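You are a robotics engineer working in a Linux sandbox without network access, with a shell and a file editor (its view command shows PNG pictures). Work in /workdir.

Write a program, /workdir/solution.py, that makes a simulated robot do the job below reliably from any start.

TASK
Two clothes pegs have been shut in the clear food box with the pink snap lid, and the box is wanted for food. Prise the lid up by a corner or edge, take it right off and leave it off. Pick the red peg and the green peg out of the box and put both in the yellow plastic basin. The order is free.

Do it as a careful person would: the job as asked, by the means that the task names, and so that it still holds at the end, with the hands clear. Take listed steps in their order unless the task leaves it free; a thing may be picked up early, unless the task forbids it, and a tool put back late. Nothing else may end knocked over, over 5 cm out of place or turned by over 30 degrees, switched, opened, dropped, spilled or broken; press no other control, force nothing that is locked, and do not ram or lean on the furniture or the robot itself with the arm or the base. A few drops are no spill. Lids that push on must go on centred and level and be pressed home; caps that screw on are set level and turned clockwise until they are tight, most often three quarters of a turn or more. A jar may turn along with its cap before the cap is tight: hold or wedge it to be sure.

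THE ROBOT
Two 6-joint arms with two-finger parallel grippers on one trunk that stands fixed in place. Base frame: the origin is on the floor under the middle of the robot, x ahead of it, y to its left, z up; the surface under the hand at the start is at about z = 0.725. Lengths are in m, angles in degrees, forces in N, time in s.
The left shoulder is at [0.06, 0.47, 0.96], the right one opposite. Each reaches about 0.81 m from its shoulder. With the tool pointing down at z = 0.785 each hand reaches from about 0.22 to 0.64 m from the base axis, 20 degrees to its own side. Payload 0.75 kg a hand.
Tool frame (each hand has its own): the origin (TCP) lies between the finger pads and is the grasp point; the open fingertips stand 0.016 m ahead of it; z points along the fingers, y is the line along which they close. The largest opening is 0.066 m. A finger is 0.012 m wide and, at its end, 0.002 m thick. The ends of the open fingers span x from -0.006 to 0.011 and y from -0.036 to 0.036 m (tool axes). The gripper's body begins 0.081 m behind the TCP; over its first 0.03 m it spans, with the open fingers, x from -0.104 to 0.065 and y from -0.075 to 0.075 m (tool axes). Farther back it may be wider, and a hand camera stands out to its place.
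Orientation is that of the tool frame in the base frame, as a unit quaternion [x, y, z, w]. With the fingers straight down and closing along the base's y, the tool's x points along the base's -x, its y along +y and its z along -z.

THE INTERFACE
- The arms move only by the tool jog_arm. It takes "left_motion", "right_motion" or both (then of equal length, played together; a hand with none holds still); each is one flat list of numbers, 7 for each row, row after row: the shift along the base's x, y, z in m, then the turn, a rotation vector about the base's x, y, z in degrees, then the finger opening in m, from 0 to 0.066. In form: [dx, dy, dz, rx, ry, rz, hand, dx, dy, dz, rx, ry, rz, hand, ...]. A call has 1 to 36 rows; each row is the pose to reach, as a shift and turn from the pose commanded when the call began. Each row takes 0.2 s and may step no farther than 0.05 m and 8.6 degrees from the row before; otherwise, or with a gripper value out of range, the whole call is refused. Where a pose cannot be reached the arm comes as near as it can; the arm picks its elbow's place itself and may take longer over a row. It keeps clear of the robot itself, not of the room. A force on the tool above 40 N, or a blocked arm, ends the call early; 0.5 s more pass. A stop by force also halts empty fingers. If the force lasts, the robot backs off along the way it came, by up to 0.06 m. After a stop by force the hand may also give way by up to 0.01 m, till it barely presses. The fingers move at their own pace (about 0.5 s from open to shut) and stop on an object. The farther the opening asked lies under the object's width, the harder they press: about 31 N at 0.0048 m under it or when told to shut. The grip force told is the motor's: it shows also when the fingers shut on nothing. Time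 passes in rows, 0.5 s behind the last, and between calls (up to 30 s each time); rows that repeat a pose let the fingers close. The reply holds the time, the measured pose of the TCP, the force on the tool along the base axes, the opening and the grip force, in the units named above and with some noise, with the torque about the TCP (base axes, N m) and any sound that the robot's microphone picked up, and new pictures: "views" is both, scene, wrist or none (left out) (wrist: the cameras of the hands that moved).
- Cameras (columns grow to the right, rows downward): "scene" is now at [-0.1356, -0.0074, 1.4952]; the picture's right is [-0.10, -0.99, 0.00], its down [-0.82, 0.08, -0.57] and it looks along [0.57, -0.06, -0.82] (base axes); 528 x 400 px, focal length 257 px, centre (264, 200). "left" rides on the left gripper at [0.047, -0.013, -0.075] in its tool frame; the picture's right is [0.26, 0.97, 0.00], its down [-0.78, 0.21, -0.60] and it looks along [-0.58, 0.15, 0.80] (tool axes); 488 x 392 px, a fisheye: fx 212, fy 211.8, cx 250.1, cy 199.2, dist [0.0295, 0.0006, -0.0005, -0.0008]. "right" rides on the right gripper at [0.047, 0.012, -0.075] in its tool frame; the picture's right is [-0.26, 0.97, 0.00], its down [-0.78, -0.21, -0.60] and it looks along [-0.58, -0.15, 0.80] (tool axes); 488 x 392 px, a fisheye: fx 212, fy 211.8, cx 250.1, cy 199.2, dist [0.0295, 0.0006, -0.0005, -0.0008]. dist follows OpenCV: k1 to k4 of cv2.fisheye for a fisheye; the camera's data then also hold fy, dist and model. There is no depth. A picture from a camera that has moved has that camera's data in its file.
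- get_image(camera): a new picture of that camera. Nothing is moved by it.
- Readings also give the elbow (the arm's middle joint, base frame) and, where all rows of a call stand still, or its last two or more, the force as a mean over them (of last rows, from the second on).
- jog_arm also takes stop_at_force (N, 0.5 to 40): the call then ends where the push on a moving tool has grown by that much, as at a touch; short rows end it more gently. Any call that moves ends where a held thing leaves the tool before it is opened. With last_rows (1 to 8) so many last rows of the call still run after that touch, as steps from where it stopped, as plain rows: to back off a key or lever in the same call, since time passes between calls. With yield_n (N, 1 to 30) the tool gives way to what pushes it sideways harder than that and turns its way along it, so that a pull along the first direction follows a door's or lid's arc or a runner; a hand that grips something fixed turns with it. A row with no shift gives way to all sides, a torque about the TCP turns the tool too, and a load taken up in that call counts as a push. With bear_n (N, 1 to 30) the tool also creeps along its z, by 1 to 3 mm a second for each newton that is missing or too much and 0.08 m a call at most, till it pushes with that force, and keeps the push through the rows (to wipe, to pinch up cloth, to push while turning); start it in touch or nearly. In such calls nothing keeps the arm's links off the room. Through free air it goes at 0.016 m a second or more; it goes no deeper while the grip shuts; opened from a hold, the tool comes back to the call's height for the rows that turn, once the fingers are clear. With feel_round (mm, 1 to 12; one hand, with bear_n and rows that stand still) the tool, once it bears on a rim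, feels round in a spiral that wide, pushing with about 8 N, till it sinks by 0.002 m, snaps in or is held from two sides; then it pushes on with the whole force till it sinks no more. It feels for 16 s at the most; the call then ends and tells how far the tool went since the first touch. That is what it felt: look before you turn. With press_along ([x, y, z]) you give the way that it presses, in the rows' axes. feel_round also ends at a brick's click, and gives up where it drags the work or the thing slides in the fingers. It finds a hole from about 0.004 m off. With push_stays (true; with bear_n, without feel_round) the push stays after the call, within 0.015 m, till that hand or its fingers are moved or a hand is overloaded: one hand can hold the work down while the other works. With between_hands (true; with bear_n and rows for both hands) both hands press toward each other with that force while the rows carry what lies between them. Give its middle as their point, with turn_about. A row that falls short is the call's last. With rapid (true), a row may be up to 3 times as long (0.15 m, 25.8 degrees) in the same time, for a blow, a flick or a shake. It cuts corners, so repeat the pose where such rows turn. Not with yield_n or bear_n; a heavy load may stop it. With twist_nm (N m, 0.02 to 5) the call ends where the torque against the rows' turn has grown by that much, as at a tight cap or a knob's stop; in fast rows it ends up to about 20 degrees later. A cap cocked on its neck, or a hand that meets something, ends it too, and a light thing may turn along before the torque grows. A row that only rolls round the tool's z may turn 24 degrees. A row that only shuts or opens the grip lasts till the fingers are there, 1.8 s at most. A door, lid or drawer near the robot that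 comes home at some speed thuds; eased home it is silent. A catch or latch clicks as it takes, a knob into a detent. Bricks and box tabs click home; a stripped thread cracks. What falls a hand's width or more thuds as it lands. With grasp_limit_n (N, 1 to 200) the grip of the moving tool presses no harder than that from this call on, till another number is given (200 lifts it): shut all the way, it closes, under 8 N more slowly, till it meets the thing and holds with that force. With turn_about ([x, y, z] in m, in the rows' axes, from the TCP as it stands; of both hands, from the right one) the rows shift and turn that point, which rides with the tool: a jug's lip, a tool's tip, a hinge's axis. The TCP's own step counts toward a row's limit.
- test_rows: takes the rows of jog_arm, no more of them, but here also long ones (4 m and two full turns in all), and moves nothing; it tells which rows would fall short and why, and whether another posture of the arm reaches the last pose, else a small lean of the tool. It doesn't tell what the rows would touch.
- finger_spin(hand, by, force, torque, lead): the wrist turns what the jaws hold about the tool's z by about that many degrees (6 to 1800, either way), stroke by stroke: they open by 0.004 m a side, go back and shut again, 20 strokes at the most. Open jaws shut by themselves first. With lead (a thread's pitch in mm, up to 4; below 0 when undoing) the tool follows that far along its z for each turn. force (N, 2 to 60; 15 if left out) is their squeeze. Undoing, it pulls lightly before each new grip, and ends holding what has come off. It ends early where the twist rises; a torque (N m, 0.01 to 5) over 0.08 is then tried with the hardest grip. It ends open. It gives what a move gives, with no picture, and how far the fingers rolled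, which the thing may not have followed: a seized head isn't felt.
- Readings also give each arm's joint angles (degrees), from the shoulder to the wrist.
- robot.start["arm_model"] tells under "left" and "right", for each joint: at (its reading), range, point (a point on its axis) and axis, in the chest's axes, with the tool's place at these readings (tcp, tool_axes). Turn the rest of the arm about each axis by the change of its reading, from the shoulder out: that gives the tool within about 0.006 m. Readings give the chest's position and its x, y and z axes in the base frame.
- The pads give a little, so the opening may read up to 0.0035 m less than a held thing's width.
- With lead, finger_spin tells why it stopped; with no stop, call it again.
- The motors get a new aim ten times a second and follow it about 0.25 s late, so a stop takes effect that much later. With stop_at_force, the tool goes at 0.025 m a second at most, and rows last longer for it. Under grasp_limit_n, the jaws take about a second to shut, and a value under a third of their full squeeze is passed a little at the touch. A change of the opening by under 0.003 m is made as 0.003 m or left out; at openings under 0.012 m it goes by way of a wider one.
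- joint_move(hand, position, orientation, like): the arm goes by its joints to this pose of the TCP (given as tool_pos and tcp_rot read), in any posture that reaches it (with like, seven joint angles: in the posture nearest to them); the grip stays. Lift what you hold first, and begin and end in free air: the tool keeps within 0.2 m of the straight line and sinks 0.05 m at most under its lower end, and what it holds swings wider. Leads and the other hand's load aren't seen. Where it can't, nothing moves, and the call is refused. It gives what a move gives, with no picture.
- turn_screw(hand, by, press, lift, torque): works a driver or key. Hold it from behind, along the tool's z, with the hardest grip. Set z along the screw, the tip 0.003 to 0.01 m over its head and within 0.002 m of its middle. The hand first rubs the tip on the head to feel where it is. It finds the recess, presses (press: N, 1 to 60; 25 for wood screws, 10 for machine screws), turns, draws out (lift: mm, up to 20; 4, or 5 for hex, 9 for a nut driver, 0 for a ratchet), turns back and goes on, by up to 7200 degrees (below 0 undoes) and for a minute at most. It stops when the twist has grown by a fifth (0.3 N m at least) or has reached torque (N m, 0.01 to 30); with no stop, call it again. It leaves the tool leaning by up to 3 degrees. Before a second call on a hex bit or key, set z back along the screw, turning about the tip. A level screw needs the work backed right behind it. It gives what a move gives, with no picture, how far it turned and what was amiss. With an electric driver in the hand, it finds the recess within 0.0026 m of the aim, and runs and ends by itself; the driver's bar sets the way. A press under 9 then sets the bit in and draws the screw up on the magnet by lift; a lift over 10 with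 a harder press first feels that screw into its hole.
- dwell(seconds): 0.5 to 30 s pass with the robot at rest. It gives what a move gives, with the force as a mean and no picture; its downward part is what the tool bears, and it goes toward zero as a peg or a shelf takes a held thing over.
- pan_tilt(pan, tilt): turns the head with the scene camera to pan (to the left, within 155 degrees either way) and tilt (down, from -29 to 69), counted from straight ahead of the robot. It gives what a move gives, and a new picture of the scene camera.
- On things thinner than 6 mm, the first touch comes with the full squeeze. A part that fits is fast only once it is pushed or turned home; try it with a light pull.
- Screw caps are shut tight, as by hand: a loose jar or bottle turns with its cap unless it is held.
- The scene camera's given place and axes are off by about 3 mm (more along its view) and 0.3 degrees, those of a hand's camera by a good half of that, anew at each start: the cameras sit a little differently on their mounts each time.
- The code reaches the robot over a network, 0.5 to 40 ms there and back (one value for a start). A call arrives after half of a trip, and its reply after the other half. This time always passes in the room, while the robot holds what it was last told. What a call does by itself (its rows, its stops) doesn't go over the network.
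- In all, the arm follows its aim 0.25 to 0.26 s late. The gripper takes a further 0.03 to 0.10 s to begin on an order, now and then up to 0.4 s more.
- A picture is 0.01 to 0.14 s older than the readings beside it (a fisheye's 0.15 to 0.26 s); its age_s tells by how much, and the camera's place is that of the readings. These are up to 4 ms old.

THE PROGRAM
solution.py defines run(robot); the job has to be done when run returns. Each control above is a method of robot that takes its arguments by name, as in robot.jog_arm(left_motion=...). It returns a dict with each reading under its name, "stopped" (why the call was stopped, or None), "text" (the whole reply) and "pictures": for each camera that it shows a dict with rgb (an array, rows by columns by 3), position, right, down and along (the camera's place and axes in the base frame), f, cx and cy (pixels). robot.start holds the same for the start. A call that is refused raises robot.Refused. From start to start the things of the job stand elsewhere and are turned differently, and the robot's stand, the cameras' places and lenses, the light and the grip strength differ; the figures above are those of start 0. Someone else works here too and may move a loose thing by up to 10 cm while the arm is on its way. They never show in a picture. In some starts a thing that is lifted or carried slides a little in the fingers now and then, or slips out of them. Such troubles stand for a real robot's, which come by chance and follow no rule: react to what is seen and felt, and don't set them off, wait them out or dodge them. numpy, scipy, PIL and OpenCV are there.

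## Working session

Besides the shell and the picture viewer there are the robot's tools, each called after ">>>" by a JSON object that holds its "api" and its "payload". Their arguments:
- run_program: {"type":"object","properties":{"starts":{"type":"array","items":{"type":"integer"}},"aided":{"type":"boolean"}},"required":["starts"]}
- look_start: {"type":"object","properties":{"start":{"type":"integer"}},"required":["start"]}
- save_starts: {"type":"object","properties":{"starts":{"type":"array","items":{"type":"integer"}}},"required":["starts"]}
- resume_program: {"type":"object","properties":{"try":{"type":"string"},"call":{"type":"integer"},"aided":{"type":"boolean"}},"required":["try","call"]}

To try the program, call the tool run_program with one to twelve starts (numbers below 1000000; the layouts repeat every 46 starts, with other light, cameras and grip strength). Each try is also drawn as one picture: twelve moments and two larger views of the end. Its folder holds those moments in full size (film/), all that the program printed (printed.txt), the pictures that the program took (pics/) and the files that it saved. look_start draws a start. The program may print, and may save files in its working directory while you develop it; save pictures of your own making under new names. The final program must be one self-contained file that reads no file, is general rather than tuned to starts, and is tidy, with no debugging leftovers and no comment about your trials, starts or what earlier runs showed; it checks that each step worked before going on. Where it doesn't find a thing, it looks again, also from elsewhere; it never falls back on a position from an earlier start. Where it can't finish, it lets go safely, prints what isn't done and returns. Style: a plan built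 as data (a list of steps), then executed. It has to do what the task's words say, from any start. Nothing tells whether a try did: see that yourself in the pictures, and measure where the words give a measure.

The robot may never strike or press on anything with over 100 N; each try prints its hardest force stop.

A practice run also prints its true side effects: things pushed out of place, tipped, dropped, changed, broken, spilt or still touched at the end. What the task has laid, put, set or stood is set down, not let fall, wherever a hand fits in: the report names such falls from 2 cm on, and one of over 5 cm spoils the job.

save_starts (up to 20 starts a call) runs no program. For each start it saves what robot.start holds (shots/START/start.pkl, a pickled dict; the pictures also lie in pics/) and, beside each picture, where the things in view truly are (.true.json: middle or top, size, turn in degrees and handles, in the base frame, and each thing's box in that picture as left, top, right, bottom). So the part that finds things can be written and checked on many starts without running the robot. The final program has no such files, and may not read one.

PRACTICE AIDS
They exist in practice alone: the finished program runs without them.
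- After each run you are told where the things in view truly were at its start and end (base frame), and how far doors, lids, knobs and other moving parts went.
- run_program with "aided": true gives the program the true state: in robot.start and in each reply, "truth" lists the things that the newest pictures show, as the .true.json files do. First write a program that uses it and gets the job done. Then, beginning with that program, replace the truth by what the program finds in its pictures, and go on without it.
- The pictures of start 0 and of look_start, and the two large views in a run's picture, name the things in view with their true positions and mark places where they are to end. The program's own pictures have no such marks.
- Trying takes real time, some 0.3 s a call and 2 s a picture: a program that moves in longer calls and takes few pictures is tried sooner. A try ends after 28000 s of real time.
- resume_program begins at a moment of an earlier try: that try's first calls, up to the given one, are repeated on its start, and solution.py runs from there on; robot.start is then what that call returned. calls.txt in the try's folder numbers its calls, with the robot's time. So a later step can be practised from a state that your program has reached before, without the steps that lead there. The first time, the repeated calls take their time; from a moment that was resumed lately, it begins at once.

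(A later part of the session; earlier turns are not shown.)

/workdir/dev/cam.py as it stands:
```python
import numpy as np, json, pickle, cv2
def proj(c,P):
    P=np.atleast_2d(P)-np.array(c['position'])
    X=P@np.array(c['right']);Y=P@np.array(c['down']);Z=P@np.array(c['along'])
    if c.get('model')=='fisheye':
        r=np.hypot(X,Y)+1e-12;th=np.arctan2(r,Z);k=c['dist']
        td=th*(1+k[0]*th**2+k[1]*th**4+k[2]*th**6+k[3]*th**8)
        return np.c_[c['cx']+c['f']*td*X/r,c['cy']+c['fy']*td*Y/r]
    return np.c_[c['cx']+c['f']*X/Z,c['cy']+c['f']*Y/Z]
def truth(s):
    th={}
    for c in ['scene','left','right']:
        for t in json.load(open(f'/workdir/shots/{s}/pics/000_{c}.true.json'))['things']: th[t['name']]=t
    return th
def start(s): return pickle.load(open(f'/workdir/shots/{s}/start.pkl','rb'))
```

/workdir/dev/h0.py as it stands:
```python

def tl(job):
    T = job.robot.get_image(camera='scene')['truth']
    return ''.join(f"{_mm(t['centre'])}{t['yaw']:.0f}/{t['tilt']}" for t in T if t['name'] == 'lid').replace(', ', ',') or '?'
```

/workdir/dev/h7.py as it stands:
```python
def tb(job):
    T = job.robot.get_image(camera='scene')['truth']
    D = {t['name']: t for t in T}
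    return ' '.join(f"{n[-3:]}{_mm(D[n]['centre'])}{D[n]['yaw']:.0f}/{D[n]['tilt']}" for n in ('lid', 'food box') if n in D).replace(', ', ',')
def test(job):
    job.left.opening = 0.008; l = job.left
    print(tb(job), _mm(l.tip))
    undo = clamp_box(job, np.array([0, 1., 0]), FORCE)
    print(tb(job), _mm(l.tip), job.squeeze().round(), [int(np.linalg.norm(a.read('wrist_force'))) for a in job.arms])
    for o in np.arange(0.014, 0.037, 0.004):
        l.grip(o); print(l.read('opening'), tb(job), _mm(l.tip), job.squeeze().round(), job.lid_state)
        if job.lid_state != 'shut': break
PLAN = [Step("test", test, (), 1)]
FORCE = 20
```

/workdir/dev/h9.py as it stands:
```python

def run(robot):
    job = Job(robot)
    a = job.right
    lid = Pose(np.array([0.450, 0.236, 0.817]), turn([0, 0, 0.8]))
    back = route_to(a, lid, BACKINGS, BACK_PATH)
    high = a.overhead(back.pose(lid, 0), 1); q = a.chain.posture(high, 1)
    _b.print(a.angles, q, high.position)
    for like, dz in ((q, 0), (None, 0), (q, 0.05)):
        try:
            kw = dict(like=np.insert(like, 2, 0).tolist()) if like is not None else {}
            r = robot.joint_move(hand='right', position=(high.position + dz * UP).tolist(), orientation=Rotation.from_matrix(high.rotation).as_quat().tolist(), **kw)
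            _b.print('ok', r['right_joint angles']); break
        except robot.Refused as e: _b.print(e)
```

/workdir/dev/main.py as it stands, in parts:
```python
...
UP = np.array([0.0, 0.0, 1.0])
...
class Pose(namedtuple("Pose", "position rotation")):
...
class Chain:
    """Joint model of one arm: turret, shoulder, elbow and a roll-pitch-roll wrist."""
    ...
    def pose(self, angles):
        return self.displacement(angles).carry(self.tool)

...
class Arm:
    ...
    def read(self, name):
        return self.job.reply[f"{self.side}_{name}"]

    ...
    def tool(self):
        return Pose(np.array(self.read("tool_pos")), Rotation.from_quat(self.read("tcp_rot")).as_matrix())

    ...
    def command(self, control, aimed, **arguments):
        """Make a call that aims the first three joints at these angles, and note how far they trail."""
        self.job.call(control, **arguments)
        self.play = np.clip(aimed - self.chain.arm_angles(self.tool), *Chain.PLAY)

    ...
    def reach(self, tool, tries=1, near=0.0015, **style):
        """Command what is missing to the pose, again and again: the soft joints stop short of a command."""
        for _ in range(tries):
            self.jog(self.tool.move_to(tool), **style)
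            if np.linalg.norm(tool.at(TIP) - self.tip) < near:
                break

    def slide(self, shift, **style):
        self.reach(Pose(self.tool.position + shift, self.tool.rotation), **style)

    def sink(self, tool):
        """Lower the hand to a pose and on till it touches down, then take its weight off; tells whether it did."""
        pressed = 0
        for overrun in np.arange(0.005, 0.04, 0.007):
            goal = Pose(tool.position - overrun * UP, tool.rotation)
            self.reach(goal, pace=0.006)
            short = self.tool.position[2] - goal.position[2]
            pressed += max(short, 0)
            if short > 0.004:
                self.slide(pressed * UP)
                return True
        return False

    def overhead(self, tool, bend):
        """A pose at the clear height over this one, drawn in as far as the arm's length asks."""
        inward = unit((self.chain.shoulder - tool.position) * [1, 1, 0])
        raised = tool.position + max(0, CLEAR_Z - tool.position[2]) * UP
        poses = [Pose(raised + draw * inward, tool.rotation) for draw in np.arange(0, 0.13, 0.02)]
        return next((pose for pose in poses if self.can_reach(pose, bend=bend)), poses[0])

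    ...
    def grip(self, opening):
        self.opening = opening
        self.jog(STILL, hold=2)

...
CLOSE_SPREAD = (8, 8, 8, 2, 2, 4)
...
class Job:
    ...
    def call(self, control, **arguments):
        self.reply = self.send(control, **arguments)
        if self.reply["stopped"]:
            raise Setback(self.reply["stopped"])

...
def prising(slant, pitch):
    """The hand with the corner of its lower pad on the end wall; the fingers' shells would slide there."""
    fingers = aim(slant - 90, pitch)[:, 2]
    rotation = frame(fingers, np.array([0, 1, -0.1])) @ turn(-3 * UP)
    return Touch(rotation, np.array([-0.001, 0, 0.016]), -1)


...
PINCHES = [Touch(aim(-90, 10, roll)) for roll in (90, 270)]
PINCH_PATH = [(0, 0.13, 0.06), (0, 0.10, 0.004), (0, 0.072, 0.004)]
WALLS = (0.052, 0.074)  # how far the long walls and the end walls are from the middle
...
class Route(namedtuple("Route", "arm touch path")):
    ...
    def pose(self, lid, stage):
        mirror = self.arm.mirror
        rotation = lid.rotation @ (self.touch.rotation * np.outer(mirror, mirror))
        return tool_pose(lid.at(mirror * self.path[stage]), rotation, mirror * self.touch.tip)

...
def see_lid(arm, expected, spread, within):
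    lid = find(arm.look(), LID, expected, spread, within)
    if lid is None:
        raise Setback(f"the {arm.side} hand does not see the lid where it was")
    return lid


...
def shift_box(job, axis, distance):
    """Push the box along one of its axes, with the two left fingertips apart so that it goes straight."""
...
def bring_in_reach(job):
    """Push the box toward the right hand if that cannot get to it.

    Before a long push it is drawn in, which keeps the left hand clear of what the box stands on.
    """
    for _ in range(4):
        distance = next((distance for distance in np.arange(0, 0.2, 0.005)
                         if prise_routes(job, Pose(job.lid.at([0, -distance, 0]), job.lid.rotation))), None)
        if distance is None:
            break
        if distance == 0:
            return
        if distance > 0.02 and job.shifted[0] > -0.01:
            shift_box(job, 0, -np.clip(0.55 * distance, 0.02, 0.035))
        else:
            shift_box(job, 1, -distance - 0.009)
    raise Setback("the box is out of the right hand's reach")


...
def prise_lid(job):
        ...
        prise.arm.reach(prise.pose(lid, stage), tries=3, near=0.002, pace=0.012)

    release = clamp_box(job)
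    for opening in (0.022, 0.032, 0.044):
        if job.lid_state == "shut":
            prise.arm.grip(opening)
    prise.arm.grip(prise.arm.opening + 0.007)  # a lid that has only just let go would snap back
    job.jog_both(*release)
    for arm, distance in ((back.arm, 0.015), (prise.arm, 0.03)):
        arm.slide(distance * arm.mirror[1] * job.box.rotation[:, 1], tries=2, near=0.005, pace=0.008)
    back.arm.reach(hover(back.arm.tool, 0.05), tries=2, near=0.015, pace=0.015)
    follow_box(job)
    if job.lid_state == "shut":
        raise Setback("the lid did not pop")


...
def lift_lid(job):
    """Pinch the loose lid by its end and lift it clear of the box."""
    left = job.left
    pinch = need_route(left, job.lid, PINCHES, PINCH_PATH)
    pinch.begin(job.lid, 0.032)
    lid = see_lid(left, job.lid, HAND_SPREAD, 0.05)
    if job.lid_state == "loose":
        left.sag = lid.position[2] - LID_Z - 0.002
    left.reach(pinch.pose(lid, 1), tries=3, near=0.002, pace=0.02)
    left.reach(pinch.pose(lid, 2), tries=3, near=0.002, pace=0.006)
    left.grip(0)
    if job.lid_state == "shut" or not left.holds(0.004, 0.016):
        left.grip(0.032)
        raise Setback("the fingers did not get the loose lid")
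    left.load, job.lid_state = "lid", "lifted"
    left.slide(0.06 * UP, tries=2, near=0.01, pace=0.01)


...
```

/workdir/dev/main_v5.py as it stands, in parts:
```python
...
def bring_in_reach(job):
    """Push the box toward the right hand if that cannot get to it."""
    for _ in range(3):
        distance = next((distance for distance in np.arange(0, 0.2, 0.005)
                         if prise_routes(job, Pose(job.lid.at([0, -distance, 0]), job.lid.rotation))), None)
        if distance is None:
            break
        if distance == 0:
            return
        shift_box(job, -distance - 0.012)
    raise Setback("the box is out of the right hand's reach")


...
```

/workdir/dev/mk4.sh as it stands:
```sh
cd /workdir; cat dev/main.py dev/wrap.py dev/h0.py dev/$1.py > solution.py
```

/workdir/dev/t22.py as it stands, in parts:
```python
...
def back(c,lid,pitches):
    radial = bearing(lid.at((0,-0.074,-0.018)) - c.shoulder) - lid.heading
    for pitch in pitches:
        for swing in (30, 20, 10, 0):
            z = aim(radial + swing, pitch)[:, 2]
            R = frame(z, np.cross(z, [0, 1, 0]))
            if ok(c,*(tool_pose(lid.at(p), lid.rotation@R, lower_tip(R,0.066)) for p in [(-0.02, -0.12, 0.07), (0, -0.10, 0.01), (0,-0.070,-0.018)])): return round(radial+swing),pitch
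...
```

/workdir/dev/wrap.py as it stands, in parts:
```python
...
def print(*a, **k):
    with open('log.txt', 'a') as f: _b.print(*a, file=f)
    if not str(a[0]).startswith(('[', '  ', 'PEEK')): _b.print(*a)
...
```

View /workdir/runs/070_start258/film.png

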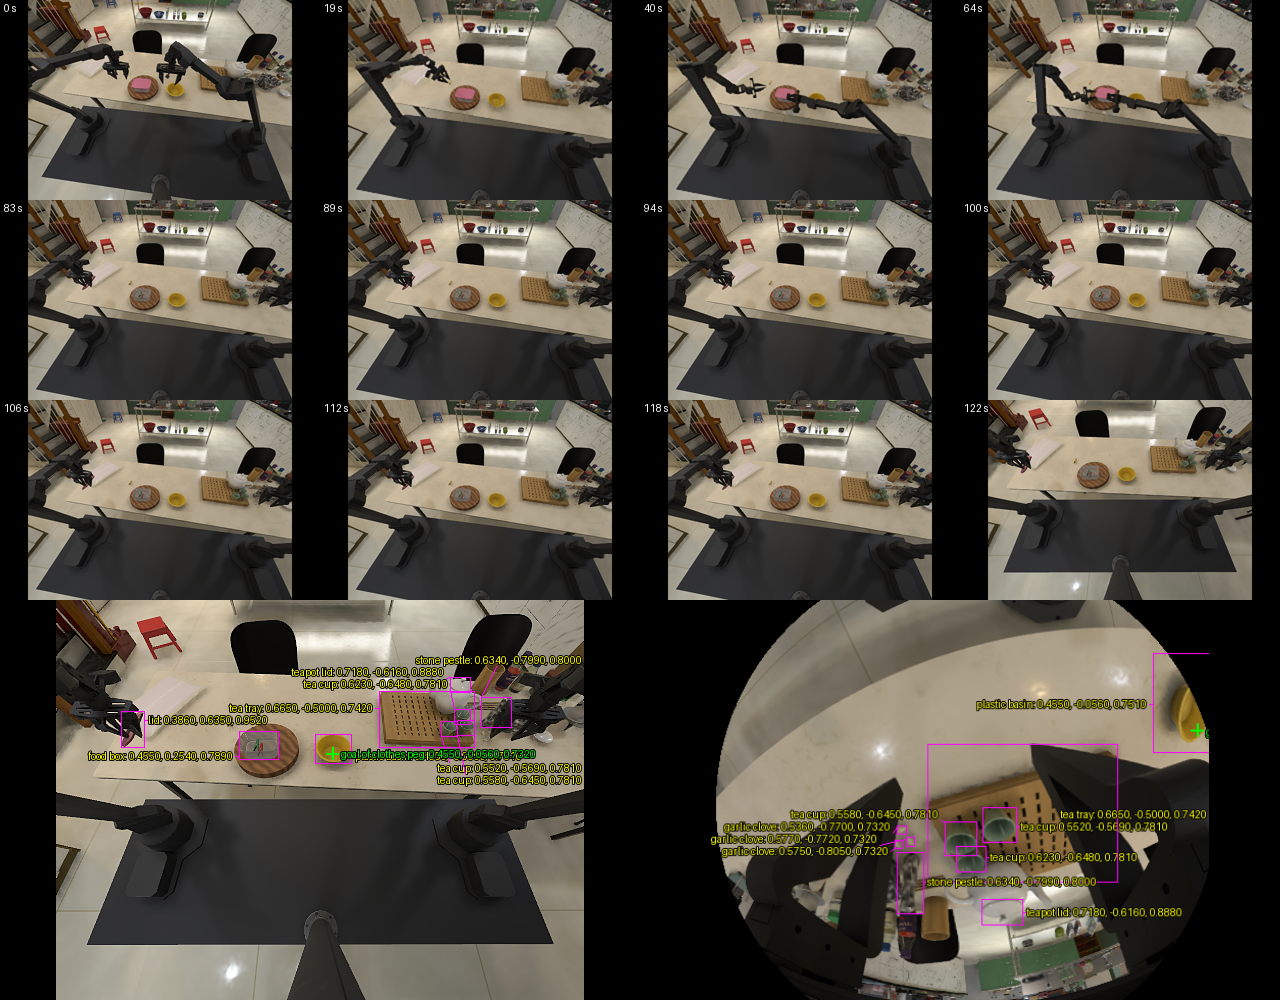

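```bash
cd /workdir && f() { grep -v "swing<" runs/$1/log.txt | cut -c1-190 | sed -e 's/| basin[^|]*//; s/| peg[^|]*//g' | grep -v "FIND.*basin\|travel<park"; }; f 070_start264 | head -120
```

```text
  PIC #1 scene box [400, 331, 789] 90 0 | lid [400, 331, 816] 90 0 
   FIND #1 lid ([399, 334, 817], [1.3, -1.9, 0.4], 'moved', [-101, 334, 1]) 0.0
[10.6] travel<begin l [20, -8, -60] -> [482, 335, 869] F [-16, 3, 2] 0.0361 q   
[11.5] look<see_lid l [0, 0, 0] -> [483, 335, 868] F [-9, 3, 3] 0.0361 q   
  PIC #2 left box [400, 331, 789] 90 0 | lid [400, 331, 816] 90 0 
   FIND #2 lid ([399, 332, 822], [-1.8, 0.9, -0.3], 'moved', [0, -2, 5]) 0.0
[13.5] shift_box<bring_in_reach l [-9, -2, -80] -> [475, 329, 793] F [8, -2, 4] 0.0361 q   
[16.6] shift_box<bring_in_reach l [-59, -1, 11] -> [413, 331, 790] F [20, -5, -7] 0.0361 q   
[17.6] shift_box<bring_in_reach l [5, -1, 3] -> [413, 330, 791] F [4, -1, -7] 0.0361 q   
[18.5] slide<shift_box l [10, 2, -15] -> [427, 330, 789] F [-20, 4, 4] 0.0361 q   
[19.6] shift_box<bring_in_reach l [29, 1, 41] -> [457, 329, 829] F [-24, 5, 0] 0.0361 q   
  PIC #3 scene box [354, 331, 789] 89 0 | lid [354, 331, 816] 89 0 
   FIND #3 lid ([353, 333, 818], [1.5, -2.0, 0.5], 'moved', [-147, 333, 2]) 0.0
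[28.7] travel<begin l [0, -2, -64] -> [350, 441, 873] F [3, 2, 6] 0.0361 q   
[29.6] look<see_lid l [0, 0, 0] -> [349, 441, 871] F [2, 2, 6] 0.0361 q   
  PIC #4 left box [354, 331, 789] 89 0 | lid [354, 331, 816] 89 0 
   FIND #4 lid ([358, 328, 823], [-2.1, 0.2, -0.6], 'moved', [5, -5, 6]) 0.1
[31.9] shift_box<bring_in_reach l [14, -12, -82] -> [358, 426, 788] F [-11, -2, 6] 0.0361 q   
[36.4] shift_box<bring_in_reach l [-2, -94, 11] -> [359, 333, 791] F [11, 2, -8] 0.0361 q   
[37.3] slide<shift_box l [-5, 16, -11] -> [360, 347, 789] F [3, -2, 4] 0.0361 q   
[38.5] shift_box<bring_in_reach l [7, 31, 52] -> [357, 378, 829] F [-4, -2, -10] 0.0361 q   
  PIC #5 scene box [353, 258, 789] 89 0 | lid [353, 258, 816] 89 0 
   FIND #5 lid ([351, 260, 818], [1.2, -1.9, -1.0], 'moved', [-149, 260, 2]) 0.0
[49.0] travel<begin l [-2, -1, -47] -> [342, 400, 893] F [4, 1, 6] 0.008 q   
[52.6] travel<begin r [-1, 2, -35] -> [312, 164, 898] F [1, 4, 4] 0.066 q   
[53.6] look<see_lid r [0, 0, 0] -> [311, 164, 897] F [0, 4, 4] 0.066 q   
  PIC #6 right box [353, 258, 789] 89 0 | lid [353, 258, 816] 89 0 
   FIND #6 lid ([367, 245, 813], [1.6, 3.2, -5.4], 'moved', [16, -14, -4]) 0.1
[55.0] prise_lid<<module> r [38, 10, -56] -> [346, 170, 837] F [-6, -17, 6] 0.066 q   
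[55.9] look<see_lid r [0, 0, 0] -> [346, 171, 837] F [-5, -16, 6] 0.066 q   
  PIC #7 right box [353, 258, 789] 89 0 | lid [353, 258, 816] 89 0 
   FIND #7 lid ([370, 246, 815], [1.6, 3.2, -5.5], 'moved', [3, 1, 1]) 0.0
[57.5] prise_lid<<module> r [0, 19, -35] -> [354, 188, 805] F [-4, -18, 8] 0.066 q   
[58.5] prise_lid<<module> r [-4, 0, -3] -> [353, 188, 805] F [-2, -20, 8] 0.066 q   
[59.4] prise_lid<<module> r [-2, 14, 0] -> [353, 191, 805] F [-3, -21, 8] 0.066 q    (row 2: the arm would meet the robot's body; short by 0.004 m and 0.0 degrees)
[60.3] prise_lid<<module> r [-2, 9, -3] -> [353, 192, 805] F [1, -5, 7] 0.066 q    (row 2: the arm would meet the robot's body; short by 0.011 m and 0.0 degrees)
[61.3] look<see_lid l [0, 0, 0] -> [341, 400, 892] F [1, 0, 2] 0.008 q   
  PIC #8 left box [353, 258, 789] 89 0 | lid [353, 258, 816] 89 0 
   FIND #8 lid ([371, 271, 808], [1.7, -0.8, 0.7], 'moved', [20, 11, -10]) 0.1
[63.1] prise_lid<<module> l [34, -18, -34] -> [372, 381, 859] F [-9, -1, 7] 0.008 q   
[64.0] look<see_lid l [0, 0, 0] -> [372, 381, 859] F [-9, -1, 7] 0.008 q   
  PIC #9 left box [353, 258, 789] 89 0 | lid [353, 258, 816] 89 0 
   FIND #9 lid ([369, 267, 807], [1.7, -0.3, -0.1], 'moved', [-2, -3, -1]) 0.0
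[66.1] prise_lid<<module> l [4, -17, -68] -> [377, 366, 791] F [-6, 0, 10] 0.008 q   
[67.1] prise_lid<<module> l [-5, -3, -1] -> [377, 365, 788] F [5, 4, 5] 0.008 q   
[68.0] prise_lid<<module> l [3, 1, 10] -> [376, 364, 791] F [4, 2, -14] 0.008 q   
[69.1] prise_lid<<module> l [-6, -20, -10] -> [372, 346, 788] F [7, 4, 3] 0.008 q   
[70.0] prise_lid<<module> l [10, 2, 10] -> [374, 344, 791] F [-7, 1, -6] 0.008 q   
[71.0] prise_lid<<module> l [-5, 1, -10] -> [374, 344, 790] F [-6, -3, 9] 0.008 q   
[71.7] jog_both<clamp_box l [-2, -3, 1] -> [374, 344, 789] F [-3, 0, 8] 0.008 q    (row 1: the arm would meet the robot's body; short by 0.006 m and 1.0 degrees)
[71.7] jog_both<clamp_box r [-4, 6, 16] -> [353, 192, 805] F [2, -3, 6] 0.066 q    (row 1: the arm would meet the robot's body; short by 0.006 m and 1.0 degrees)
[72.5] jog_both<clamp_box l [-3, -5, 1] -> [374, 343, 789] F [-5, 1, 8] 0.008 q    (row 1: the arm would meet the robot's body; short by 0.006 m and 1.0 degrees)
[72.5] jog_both<clamp_box r [-7, 7, 14] -> [353, 192, 805] F [2, -4, 6] 0.066 q    (row 1: the arm would meet the robot's body; short by 0.006 m and 1.0 degrees)
[73.2] jog_both<clamp_box l [-4, -7, 0] -> [374, 342, 789] F [-1, 3, 7] 0.0078 q    (row 1: the arm would meet the robot's body; short by 0.007 m and 1.0 degrees)
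[73.2] jog_both<clamp_box r [-13, 9, 14] -> [353, 192, 805] F [2, -4, 6] 0.066 q    (row 1: the arm would meet the robot's body; short by 0.007 m and 1.0 degrees)
[74.0] jog_both<clamp_box l [-5, -9, 0] -> [373, 341, 789] F [-4, 4, 9] 0.0078 q    (row 1: the arm would meet the robot's body; short by 0.009 m and 1.0 degrees)
[74.0] jog_both<clamp_box r [-16, 9, 14] -> [353, 192, 805] F [1, -4, 5] 0.066 q    (row 1: the arm would meet the robot's body; short by 0.009 m and 1.0 degrees)
[75.5] jog_both<clamp_box l [-12, -14, -1] -> [368, 333, 787] F [4, 11, 6] 0.0076 q   
[75.5] jog_both<clamp_box r [0, 0, 0] -> [354, 192, 805] F [1, -5, 6] 0.066 q   
[77.1] jog_both<clamp_box l [-7, -8, -1] -> [367, 331, 787] F [5, 23, 2] 0.0076 q   
[77.1] jog_both<clamp_box r [0, 0, 0] -> [355, 191, 804] F [0, -7, 8] 0.066 q   
[78.6] jog_both<clamp_box l [-2, -2, 0] -> [366, 330, 788] F [3, 21, 6] 0.0076 q   
[78.6] jog_both<clamp_box r [0, 0, 0] -> [356, 190, 804] F [-1, -6, 8] 0.066 q   
  CLAMP 20 [[3.0, 21.0, 6.0], [-1.0, -6.0, 8.0]]
[80.2] grip<prise_lid l [0, 0, 0] -> [365, 328, 787] F [4, 21, 4] 0.0212 q   
[81.7] grip<prise_lid l [0, 0, 0] -> [363, 327, 786] F [2, 17, 3] 0.0313 q   
[87.8] grip<prise_lid l [0, 0, 0] -> [363, 327, 788] F [3, 19, 8] 0.04 q   
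[94.0] grip<prise_lid l [0, 0, 0] -> [364, 327, 791] F [2, 19, 14] 0.0458 q   
[95.5] jog_both<prise_lid l [34, 47, 0] -> [374, 349, 792] F [-10, -14, 20] 0.0492 q   
[95.5] jog_both<prise_lid r [40, -30, -59] -> [374, 190, 803] F [-12, -14, 28] 0.066 q   
[96.6] slide<prise_lid r [4, -15, 20] -> [381, 170, 804] F [0, 16, 15] 0.066 q   
[97.9] slide<prise_lid r [-8, 1, -20] -> [382, 171, 804] F [-8, -18, 28] 0.066 q   
[99.4] slide<prise_lid l [6, 32, 9] -> [385, 387, 793] F [-7, -8, 1] 0.0506 q   
[100.5] slide<prise_lid l [-15, -9, -9] -> [382, 387, 792] F [4, 1, 14] 0.0492 q   
[102.1] prise_lid<<module> r [-28, -27, 49] -> [356, 118, 772] F [8, 16, -8] 0.066 q   
[103.8] prise_lid<<module> r [-3, 24, 61] -> [355, 139, 821] F [2, -1, -8] 0.066 q   
  PIC #10 scene box [309, 210, 777] 140 39 | lid [298, 197, 798] 140 39
   FIND #10 lid ([287, 196, 818], [0.9, -6.0, 53.8], 'moved', [-213, 196, 2]) 0.1
prise the lid up: the lid did not pop
  PIC #11 scene box [309, 210, 777] 140 39 | lid [298, 197, 798] 140 39
   FIND #11 lid ([286, 196, 818], [0.9, -6.0, 53.5], 'moved', [-214, 196, 2]) 0.1
[123.2] travel<begin l [-2, -2, -55] -> [162, 270, 895] F [3, 7, 7] 0.0087 q    (row 3: the arm would meet the robot's body; short by 0.007 m and 0.0 degrees)
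[124.1] travel<begin l [-1, 0, -9] -> [162, 270, 894] F [3, 6, 7] 0.0087 q    (row 2: the arm would meet the robot's body; short by 0.008 m and 1.0 degrees)
[127.8] travel<begin r [-2, 2, -25] -> [338, 105, 908] F [3, 2, 4] 0.066 q   
[128.8] look<see_lid r [0, 0, 0] -> [338, 105, 907] F [2, 1, 5] 0.066 q   
  PIC #12 right box [309, 210, 777] 140 39 | lid [298, 197, 798] 140 39
   FIND #12 lid ([302, 192, 803], [16.9, -30.8, 45.2], 'moved', [16, -3, -15]) 0.1
[130.6] prise_lid<<module> r [-1, 8, -98] -> [340, 117, 817] F [2, 2, 4] 0.066 q   
[131.6] look<see_lid r [0, 0, 0] -> [340, 117, 816] F [2, 2, 4] 0.066 q   
  PIC #13 right box [309, 210, 777] 140 39 | lid [298, 197, 798] 140 39
   FIND #13 lid ([311, 193, 807], [18.7, -31.3, 45.1], 'moved', [9, 1, 3]) 0.1
[133.2] prise_lid<<module> r [14, 31, -23] -> [360, 146, 804] F [-11, -18, 19] 0.066 q   
[134.3] prise_lid<<module> r [-5, 0, -12] -> [360, 147, 804] F [-11, -24, 29] 0.066 q   
[135.4] prise_lid<<module> r [-15, 8, -12] -> [361, 149, 806] F [2, 4, -1] 0.066 q   stopped in row 3 (right hand): the force on the tool passed its limit at 40 N (the readings are from afte
prise the lid up: stopped in row 3 (right hand): the force on the tool passed its limit at 40 N (the readings are from after the stop); the commanded pose is now the measured one
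[136.9] regroup<<module> r [14, -48, 30] -> [371, 100, 821] F [12, 14, -10] 0.066 q   
  PIC #14 scene box [293, 221, 774] 134 33 | lid [282, 211, 798] 134 33
   FIND #14 lid ([270, 209, 818], [1.3, -6.4, 46.8], 'moved', [-230, 209, 2]) 0.1
[154.8] travel<begin l [1, 2, -54] -> [154, 298, 900] F [-3, -4, 5] 0.0087 q    (row 3: the arm would meet the robot's body; short by 0.011 m and 0.0 degrees)
[155.7] travel<begin l [0, -2, -13] -> [155, 298, 895] F [2, 4, 9] 0.0087 q    (row 2: the arm would meet the robot's body; short by 0.008 m and 0.0 degrees)
[159.5] travel<begin r [-1, 2, -24] -> [312, 112, 910] F [3, 2, 4] 0.066 q   
[160.4] look<see_lid r [0, 0, 0] -> [311, 112, 909] F [2, 1, 5] 0.066 q   
  PIC #15 right box [293, 221, 774] 134 33 | lid [282, 211, 798] 134 33
   FIND #15 lid ([286, 205, 802], [12.7, -26.2, 40.1], 'moved', [15, -4, -16]) 0.1
[162.0] prise_lid<<module> r [4, 14, -94] -> [320, 128, 822] F [2, 3, 4] 0.066 q   
[163.0] look<see_lid r [0, 0, 0] -> [320, 129, 821] F [2, 2, 5] 0.066 q   
  PIC #16 right box [293, 221, 774] 134 33 | lid [282, 211, 798] 134 33
   FIND #16 lid ([295, 208, 805], [14.4, -26.6, 40.2], 'moved', [9, 2, 3]) 0.1
[164.6] prise_lid<<module> r [13, 29, -29] -> [331, 155, 790] F [-9, -14, 9] 0.066 q   
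[165.7] prise_lid<<module> r [-7, 10, 5] -> [323, 165, 792] F [-8, -15, 8] 0.066 q   
[166.7] look<see_lid l [0, 0, 0] -> [154, 297, 894] F [0, 2, 7] 0.0087 q   
  PIC #17 left box [279, 227, 773] 135 29 | lid [269, 218, 797] 135 29
   FIND #17 lid None 0.2
prise the lid up: the left hand does not see the lid where it was
[168.4] regroup<<module> r [11, -46, 31] -> [330, 120, 801] F [11, 14, -11] 0.066 q   
  PIC #18 scene box [279, 227, 773] 135 29 | lid [269, 217, 797] 135 29
   FIND #18 lid ([262, 217, 818], [1.1, -4.1, 43.3], 'moved', [-238, 217, 2]) 0.0
[186.2] travel<begin l [1, 1, -51] -> [154, 312, 917] F [-2, -5, 7] 0.0087 q    (row 3: the arm would meet the robot's body; short by 0.026 m and 0.0 degrees)
[187.1] travel<begin l [1, 1, -28] -> [154, 312, 917] F [-2, -5, 8] 0.0087 q    (row 2: the arm would meet the robot's body; short by 0.029 m and 0.0 degrees)
[191.0] travel<begin r [8, 23, -16] -> [305, 120, 911] F [-12, -18, 2] 0.066 q   
```

View /workdir/runs/070_start264/film.png

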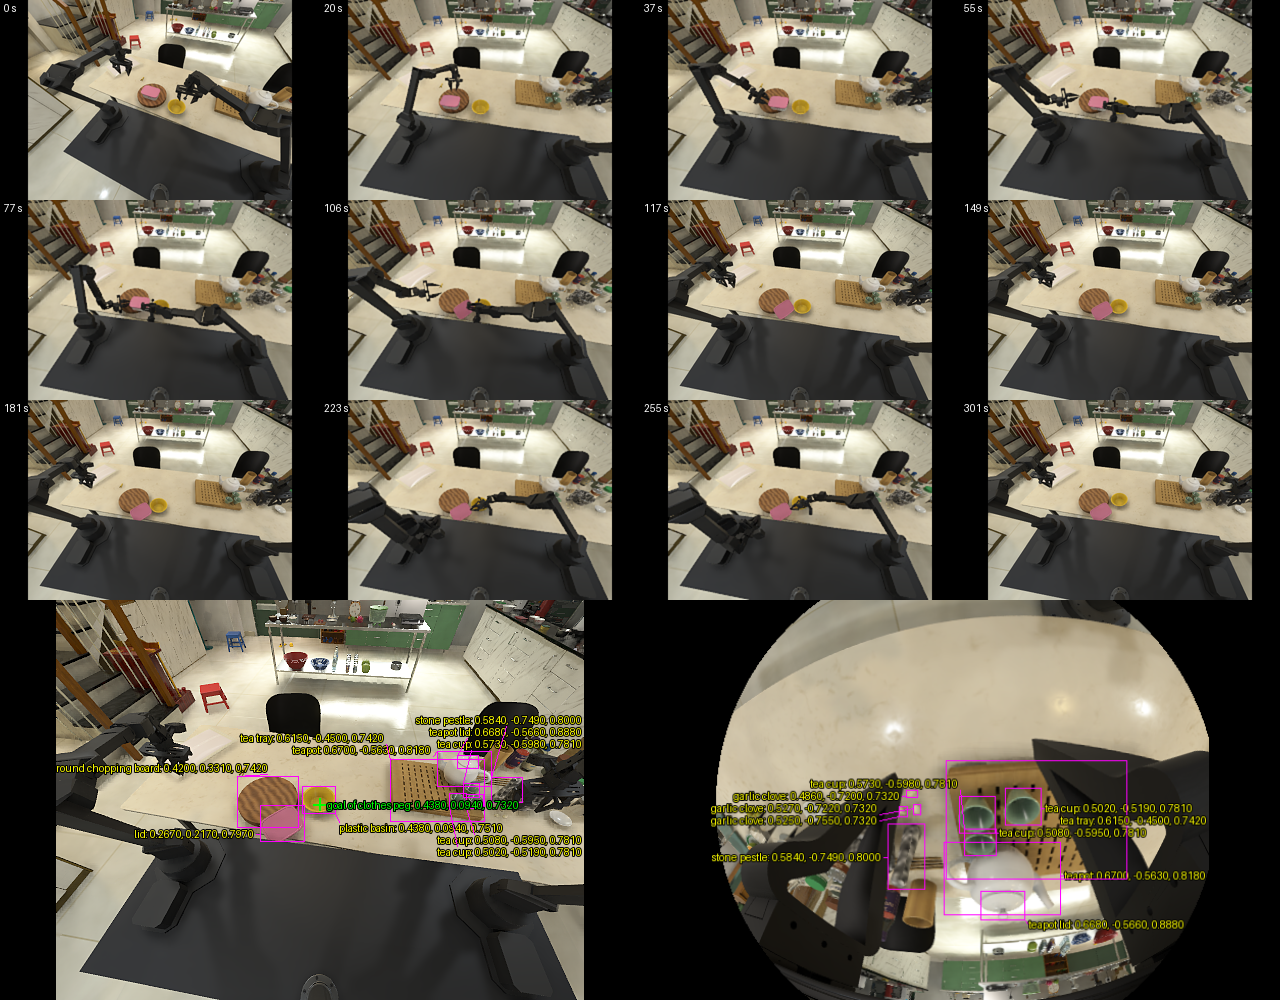

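```bash
cd /workdir && f() { grep -v "swing<" runs/$1/log.txt | cut -c1-150 | sed -e 's/| basin[^|]*//; s/box \[[^|]*//; s/| lid[^|]*//' | grep -v "FIND.*basin\|travel<park"; }; f 070_start232 | grep -B22 -A3 -m1 "stopped in"; echo; f 070_start231 | grep -B10 -A3 -m1 "stopped in"; echo;  f 070_start240 | grep -B12 -A3 -m1 "stopped in"; grep "go_over\|swing.* r JM" runs/070_start232/log.txt | cut -c1-130 | head -12
```

```text
[140.2] travel<go_over r [-1, 1, -78] -> [267, -75, 850] F [1, 2, 6] 0.0258 q   
[141.1] look<pick_peg r [0, 0, 0] -> [267, -75, 849] F [1, 3, 6] 0.0258 q   
  PIC #12 right | peg [413, 101, 769] 87 0 | peg [289, -58, 730] 91 0 
   FIND #12 green peg ([296, -51, 721], [0.2, 0.1, -1.4], 'moved', [16, 1, -12]) 0.1
   FIND #12 red peg None 0.0
[143.1] pick_peg<move_peg r [31, 10, -55] -> [293, -68, 791] F [-7, -12, 5] 0.0258 q   
[144.1] pick_peg<move_peg r [4, 6, 17] -> [297, -65, 792] F [1, 2, -6] 0.0258 q   
[145.0] pick_peg<move_peg r [-4, -3, -1] -> [297, -66, 793] F [10, 12, -8] 0.0258 q   
[146.0] look<pick_peg r [0, 0, 0] -> [297, -66, 793] F [8, 12, -7] 0.0258 q   
  PIC #13 right | peg [413, 101, 769] 87 0 | peg [289, -58, 730] 91 0 
   FIND #13 green peg ([293, -51, 724], [1.1, 0.0, -1.1], 'moved', [-3, 0, 3]) 0.1
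   FIND #13 red peg None 0.0
[147.7] pick_peg<move_peg r [-1, 8, -64] -> [296, -58, 744] F [-6, -11, 6] 0.0258 q   
[148.6] pick_peg<move_peg r [3, 2, -1] -> [298, -53, 745] F [0, 1, 5] 0.0258 q   
[149.5] pick_peg<move_peg r [0, -2, -1] -> [299, -52, 745] F [0, 1, 3] 0.0258 q   
[150.4] look<pick_peg r [0, 0, 0] -> [299, -53, 744] F [0, 2, 4] 0.0258 q   
  PIC #14 right | peg [413, 101, 769] 87 0 | peg [289, -58, 730] 91 0 
   FIND #14 green peg ([292, -51, 726], [1.5, 0.7, -0.8], 'moved', [-1, 0, 1]) 0.1
   FIND #14 red peg None 0.0
[151.6] pick_peg<move_peg r [-3, 0, 14] -> [295, -59, 742] F [8, 11, -9] 0.0258 q   
[152.5] pick_peg<move_peg r [1, 3, 3] -> [294, -59, 742] F [6, 8, -8] 0.0258 q   
[153.5] pick_peg<move_peg r [5, 6, 5] -> [295, -55, 745] F [0, 2, -7] 0.0258 q   
[155.8] sink<pick_peg r [0, -3, -46] -> [298, -53, 728] F [-1, -2, 4] 0.0262 q   stopped in row 7 (right hand): the force on the tool passed its limit
put the green peg in the basin: stopped in row 7 (right hand): the force on the tool passed its limit at 40 N (the readings are from after the stop); 
[157.3] regroup<<module> r [-7, -13, 46] -> [290, -67, 766] F [6, 12, -9] 0.0258 q   
  PIC #15 scene | peg [413, 101, 769] 87 0 | peg [287, -64, 730] 93 0 

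   FIND #22 red peg ([293, -86, 729], [2.1, 0.1, -4.3], 'moved', [-3, 0, 2]) 0.1
   FIND #22 green peg None 0.0
[226.7] pick_peg<move_peg r [1, 10, -52] -> [295, -93, 748] F [-6, -11, 5] 0.0271 q   
[227.7] pick_peg<move_peg r [3, 1, 1] -> [298, -89, 748] F [-8, -11, 4] 0.0271 q   
[228.6] look<pick_peg r [0, 0, 0] -> [298, -89, 748] F [-6, -11, 3] 0.0271 q   
  PIC #23 right | peg [290, -95, 730] 89 0 
   FIND #23 red peg ([292, -86, 729], [1.1, 0.4, -3.9], 'moved', [-1, 0, 0]) 0.1
   FIND #23 green peg None 0.0
[229.8] pick_peg<move_peg r [0, 1, 13] -> [297, -89, 749] F [9, 14, -7] 0.0271 q   
[230.7] pick_peg<move_peg r [-1, -2, 0] -> [297, -90, 749] F [7, 11, -8] 0.0271 q   
[233.1] sink<pick_peg r [0, 1, -43] -> [297, -92, 727] F [1, 0, 3] 0.0256 q   stopped in row 7 (right hand): the force on the tool passed its limit at
put the red peg in the basin: stopped in row 7 (right hand): the force on the tool passed its limit at 40 N (the readings are from after the stop); th
[234.6] regroup<<module> r [-5, -8, 49] -> [292, -99, 769] F [6, 11, -8] 0.025 q   
  PIC #24 scene | peg [289, -99, 730] 90 0 

[147.4] look<pick_peg r [0, 0, 0] -> [371, -35, 802] F [11, 13, -3] 0.026 q   
  PIC #13 right | peg [522, 88, 769] 92 0 | peg [364, -42, 730] 92 0 
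   FIND #13 green peg ([367, -27, 730], [1.1, -0.2, 7.6], 'moved', [-4, -3, 2]) 0.1
   FIND #13 red peg None 0.0
[149.1] pick_peg<move_peg r [-2, 2, -68] -> [369, -33, 752] F [-2, -3, 6] 0.026 q   
[150.1] pick_peg<move_peg r [2, 2, -2] -> [369, -31, 748] F [-11, -14, 4] 0.026 q   
[151.0] pick_peg<move_peg r [2, 0, 2] -> [371, -30, 749] F [-9, -12, 4] 0.026 q   
[152.0] look<pick_peg r [0, 0, 0] -> [371, -31, 749] F [-11, -15, 4] 0.026 q   
  PIC #14 right | peg [522, 88, 769] 92 0 | peg [364, -42, 730] 92 0 
   FIND #14 green peg ([364, -27, 729], [1.8, -1.1, 7.9], 'moved', [-4, 1, -1]) 0.1
   FIND #14 red peg None 0.0
[153.1] pick_peg<move_peg r [-3, 5, 15] -> [369, -29, 749] F [9, 12, -4] 0.026 q   
[155.3] sink<pick_peg r [-1, 0, -45] -> [368, -28, 728] F [-1, -1, 2] 0.0264 q   stopped in row 6 (right hand): the force on the tool passed its limit
put the green peg in the basin: stopped in row 6 (right hand): the force on the tool passed its limit at 40 N (the readings are from after the stop); 
[156.8] regroup<<module> r [-6, -9, 49] -> [362, -37, 764] F [11, 13, -9] 0.026 q   
  PIC #15 scene | peg [522, 88, 769] 92 0 | peg [363, -45, 730] 93 0 
[5.2] swing<travel r JM -> [318, -569, 967] F [14, -4, 4] 0.066 q [-21, -12, 118, 0, 76, -21]  
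[15.3] swing<travel r JM -> [370, 2, 930] F [-9, -10, 4] 0.066 q [47, 20, 103, 74, 28, 159]  
[63.8] swing<travel r JM -> [319, -569, 967] F [12, -4, -1] 0.066 q [-21, -12, 118, 0, 75, -21]  
[103.6] travel<go_over l [0, -2, -40] -> [384, 126, 889] F [3, -1, 6] 0.0258 q   
[138.9] swing<travel r JM -> [267, -79, 924] F [-7, -13, 0] 0.066 q [62, 12, 98, 0, 59, 65]  
[140.2] travel<go_over r [-1, 1, -78] -> [267, -75, 850] F [1, 2, 6] 0.0258 q   
[161.4] swing<travel r JM -> [320, -570, 967] F [14, -3, 1] 0.0258 q [-21, -12, 118, 0, 75, -21]  
[165.9] swing<travel r JM -> [279, -79, 924] F [-7, -12, 0] 0.0258 q [60, 13, 96, 0, 59, 61]  
[167.2] travel<go_over r [-1, 2, -85] -> [279, -75, 846] F [1, 2, 6] 0.0258 q   
[185.9] swing<travel r JM -> [319, -569, 967] F [13, -3, 0] 0.0258 q [-21, -12, 118, 0, 75, -21]  
[190.4] swing<travel r JM -> [277, -84, 924] F [-6, -12, -2] 0.0258 q [60, 12, 98, 0, 59, 59]  
[191.8] travel<go_over r [-1, 1, -84] -> [278, -80, 846] F [2, 2, 6] 0.0258 q   
```

```bash
cd /workdir && python3 - <<'E'
import glob,re
n=0
for f in sorted(glob.glob('runs/0[4-7]*/log.txt')):
    L=[l for l in open(f).read().splitlines() if l.startswith('[')]
    out=[];cur=None
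    for i,l in enumerate(L):
        g=re.match(r'\[[\d.]+\] (\S+) (\w) \[(.*?)\] -> \[(.*?)\] F \[(.*?)\]',l)
        if not g: continue
        if g.group(1).startswith('sink'):
            z=int(g.group(4).split(',')[2]); c=int(g.group(3).split(',')[2]); F=[int(v) for v in g.group(5).split(',')]
            if cur is None: cur=[f"{g.group(2)}{g.group(1)[5]}"]; out.append(cur)
            cur.append(f"{c}:{z-pz}" + ('!' if 'stopped' in l else '')+f"({round(sum(v*v for v in F)**.5)})")
        else: cur=None
        pz=int(g.group(4).split(',')[2])
    if out and int(f[5:8])>=43: print(f[5:-8],' | '.join(' '.join(c) for c in out[:9]))
E
```

```text
043_start1 lp -29:-15(24) | ls -35:-26(31) | rp -44:-24(9) | rs -35:-36(5) -4:-5(12) -8:0(23) | lp -48:-19(13) | ls -35:-25(34) | rp -46:-24(12) | rs -34:-35(6) -7:-5(8) -6:-1(24)
049_start115 lp -80:0(6) | lp -62:0(10) | lp -67:-12(9) | lp -29:-13(32) | ls -32:-26(13) | rp -48:-22(17) | rs -33:-28(35) | lp -28:-8(34) | ls -36:-32(11)
049_start119 lp -33:-11(25) | lp -33:-12(18) | ls -32:-20(33) | lp -33:-21(18) | ls -33:-22(34)
049_start129 lp -64:-15(8) | lp -28:-15(28) | ls -34:-29(27) | rp -45:-19(18) | rs -34:-36(12) -7:-3(19) -10:-1(25) | lp -113:-16(9) | lp -102:-1(8) | lp -93:-3(8) | lp -117:-20(10)
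049_start146 lp -34:-24(18) | ls -38:-35(5) -8:-7(21) -8:0(23) | lp -47:-25(16) | ls -39:-34(8) -7:-7(10) -5:0(25)
061_start28 lp -30:-14(26) | ls -30:-16(24) | lp -29:-10(31) | ls -53:-18(26)
070_start231 lp -31:-17(25) | ls -33:-26(25) | rp -43:-22(31) | rs -34:-35(16) -7:-4(15) -10:-1(24) | lp -44:-17(19) | ls -33:-25(25) | rp -43:-22!(3) | rp -43:-22(29) | rs -35:-35(15) -6:-5(16) -8:-2(21)
070_start232 lp -29:-15(26) | ls -35:-31(24) -11:-2(29) | rp -46:-17!(5) | rp -43:-17!(7) | rp -43:-16!(4) | rp -44:-17!(4) | rp -46:-17!(8) | rp -42:-15!(11) | rp -44:-18(40)
070_start240 lp -49:-17(22) | ls -34:-30(22) | rp -45:-21!(2) | rp -46:-19(24) | rs -34:-34(14) -7:-3(19) -11:-1(25) | lp -46:-14(19) | ls -34:-29(21) -10:-1(26) | rp -46:-19(24) | rs -35:-34(15) -10:-2(14)
070_start244 lp -47:-18(26) | ls -48:-24(24) | rp -46:-18(28) | rs -34:-33(16) -8:0(27) | lp -29:-15(28) | ls -37:-32(24) | rp -45:-18(41) | rs -34:-34(23) -10:1(10)
```

```bash
cd /workdir && cp dev/main.py dev/main_v6.py && python3 - <<'E'
s=open('dev/main.py').read()
a=s.index("    def sink(self, tool):"); b=s.index("    def overhead(")
s=s[:a]+'''    def sink(self, tool):
        """Lower the hand to a pose, at last in small steps, till it touches down; tells whether it did."""
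        self.reach(Pose(tool.position + 0.009 * UP, tool.rotation), pace=0.006)
        lags = [0]
        while self.tool.position[2] > tool.position[2] - 0.03:
            goal = self.tool.position[2] - 0.004
            self.slide(-0.004 * UP)
            lags.append(self.tool.position[2] - goal)
            if sum(lags[-2:]) > 0.005:
                self.slide(sum(lags[-3:]) * UP)  # takes the hand's weight off
                return True
        return False

'''+s[b:]
s=s.replace('''        self.job.call(control, **arguments)
        self.play = np.clip(aimed''','''        self.play = Chain.PLAY[1] * [0, 1, 0]  # as it is left if the call ends in a stop
        self.job.call(control, **arguments)
        self.play = np.clip(aimed''')
s=s.replace('''    for arm, distance in ((back.arm, 0.015), (prise.arm, 0.03)):
        arm.slide(distance * arm.mirror[1] * job.box.rotation[:, 1], tries=2, near=0.005, pace=0.008)
''','''    outward = prise.arm.mirror[1] * job.box.rotation[:, 1]
    back.arm.slide(-0.015 * outward, tries=2, near=0.005, pace=0.008)
    prise.arm.grip(0.008)  # lowers the lid and draws the fingertip out of its groove
    prise.arm.slide(0.03 * outward, tries=2, near=0.005, pace=0.008)
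''')
s=s.replace('''    left.reach(pinch.pose(lid, 1), tries=3, near=0.002, pace=0.02)
    left.reach(pinch.pose(lid, 2), tries=3, near=0.002, pace=0.006)
''','''    left.reach(pinch.pose(lid, 1), tries=3, near=0.002, pace=0.02)
    lid = see_lid(left, lid, CLOSE_SPREAD, 0.02)
    left.reach(pinch.pose(lid, 2), tries=3, near=0.002, pace=0.006)
''')
s=s.replace("PINCH_PATH = [(0, 0.13, 0.06), (0, 0.10, 0.004), (0, 0.072, 0.004)]","PINCH_PATH = [(0, 0.13, 0.06), (0, 0.10, 0.004), (0, 0.071, 0.004)]")
open('dev/main.py','w').write(s)
E
cat dev/t35.py; grep -n "PRISES = " dev/main_v*.py; grep -n "slant\|pitch" dev/h9.py dev/h8.py dev/h7.py 2>/dev/null | head
```

```text
import sys,numpy as np
sys.path.insert(0,'dev')
from main import *
from cam import truth,start
class R: Refused=RuntimeError
idx=lambda L,t:[k for k,u in enumerate(L) if u is t][0]
for s in range(46):
    r=R(); r.start=start(s); T=truth(s); job=Job(r)
    tl=Pose(np.array(T['lid']['centre']),LEVEL); job.basin=Pose(np.array(T['plastic basin']['centre']),LEVEL)
    for d in np.arange(0,0.2,0.005):
        if prise_routes(job,tl.carry(Pose([0,-d,0],LEVEL))): break
    lid=tl.carry(Pose([0,-d-0.012*(d>0),0],LEVEL)); p,b=prise_routes(job,lid)[0]; k=idx(BACKINGS,b.touch)
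    print(f"{s}:{d*1000:.0f},{p.arm.side[0]},{(36,32,28)[k//5]}/{(10,0,20,30,40)[k%5]},e{b.arm.chain.posture(b.pose(lid,3),1)[2]:.0f}",end='  ')
dev/main_v3.py:644:PRISES = [Touch(frame(aim(-90 + slant, 24)[:, 2], WALL), np.array([-0.001, 0, 0.016]))
dev/main_v4.py:647:PRISES = [prising(slant, 14) for slant in (34, 26, 42, 18, 50)]
dev/main_v5.py:661:PRISES = [prising(slant, 14) for slant in (34, 26, 42, 18, 50)]
dev/main_v6.py:666:PRISES = [prising(slant, 14) for slant in (34, 26, 42, 18, 50)]
dev/h8.py:1:def prising2(slant, pitch, roll):
dev/h8.py:2:    fingers = aim(slant - 90, pitch)[:, 2]
dev/h8.py:3:    return Touch(frame(fingers, np.array([0, 1, -0.1])) @ turn(-roll * np.sign(slant) * UP), np.array([-0.001, 0, 0.016]), -1)
dev/h8.py:12:    for slant, pitch, roll, z, o in [(34, 21, 0, -0.031, 0.012), (34, 14, 0, -0.029, 0.012), (34, 21, 0, -0.02, 0.0), (34, 21, 20, -0.024, 0.012), (34, 21, -20, -0.026, 0.012), (50, 21, 0, -0.03, 0.012), (20, 21, 0, -0.026, 0.012)]:
dev/h8.py:14:        prise = route_to(left, job.lid, [prising2(slant, pitch, roll)], path)
dev/h8.py:31:            print((slant, pitch, roll, z, o), *out, tb(job))
```

```bash
cd /workdir && python3 - <<'E'
s=open('dev/main.py').read()
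s=s.replace("PRISES = [prising(slant, 14) for slant in (34, 26, 42, 18, 50)]","PRISES = [prising(slant, 20) for slant in (30, 22, 38, 46, 14)]")
s=s.replace('''        if distance > 0.02 and job.shifted[0] > -0.01:
            shift_box(job, 0, -np.clip(0.55 * distance, 0.02, 0.035))
        else:
            shift_box(job, 1, -distance - 0.009)
''','''        shift_box(job, 1, -distance - 0.009)
''')
s=s.replace('''    """Push the box toward the right hand if that cannot get to it.

    Before a long push it is drawn in, which keeps the left hand clear of what the box stands on.
    """
''','''    """Push the box toward the right hand if that cannot get to it."""
''')
open('dev/main.py','w').write(s)
E
python3 dev/t35.py; sh dev/mk4.sh h11
```

```text
0:0,l,36/10,e98  1:0,l,36/10,e92  2:0,l,36/10,e91  3:0,l,36/10,e85  4:0,l,36/10,e98  5:0,l,32/20,e59  6:0,l,28/10,e64  7:0,l,32/10,e85  8:30,l,36/40,e44  9:0,l,36/10,e84  10:0,l,36/20,e70  11:0,l,36/40,e53  12:0,l,36/40,e47  13:0,l,36/10,e100  14:0,l,36/20,e73  15:0,l,32/10,e74  16:0,l,32/10,e85  17:0,l,32/20,e54  18:0,l,32/20,e65  19:0,l,36/40,e56  20:0,l,36/20,e76  21:0,l,32/20,e64  22:0,l,36/20,e82  23:0,l,32/20,e55  24:0,l,32/10,e83  25:0,l,36/10,e109  26:0,l,36/10,e86  27:0,l,32/10,e75  28:10,l,28/10,e56  29:0,l,36/20,e78  30:0,l,36/10,e99  31:0,l,36/40,e47  32:0,l,36/40,e59  33:0,l,36/20,e84  34:65,l,32/40,e48  35:0,l,36/20,e79  36:65,l,28/40,e50  37:0,l,36/20,e85  38:0,r,36/10,e131  39:0,l,32/10,e76  40:0,l,36/10,e90  41:0,l,36/20,e80  42:0,l,32/10,e70  43:0,l,36/10,e79  44:0,l,36/10,e107  45:5,l,28/10,e56  
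```

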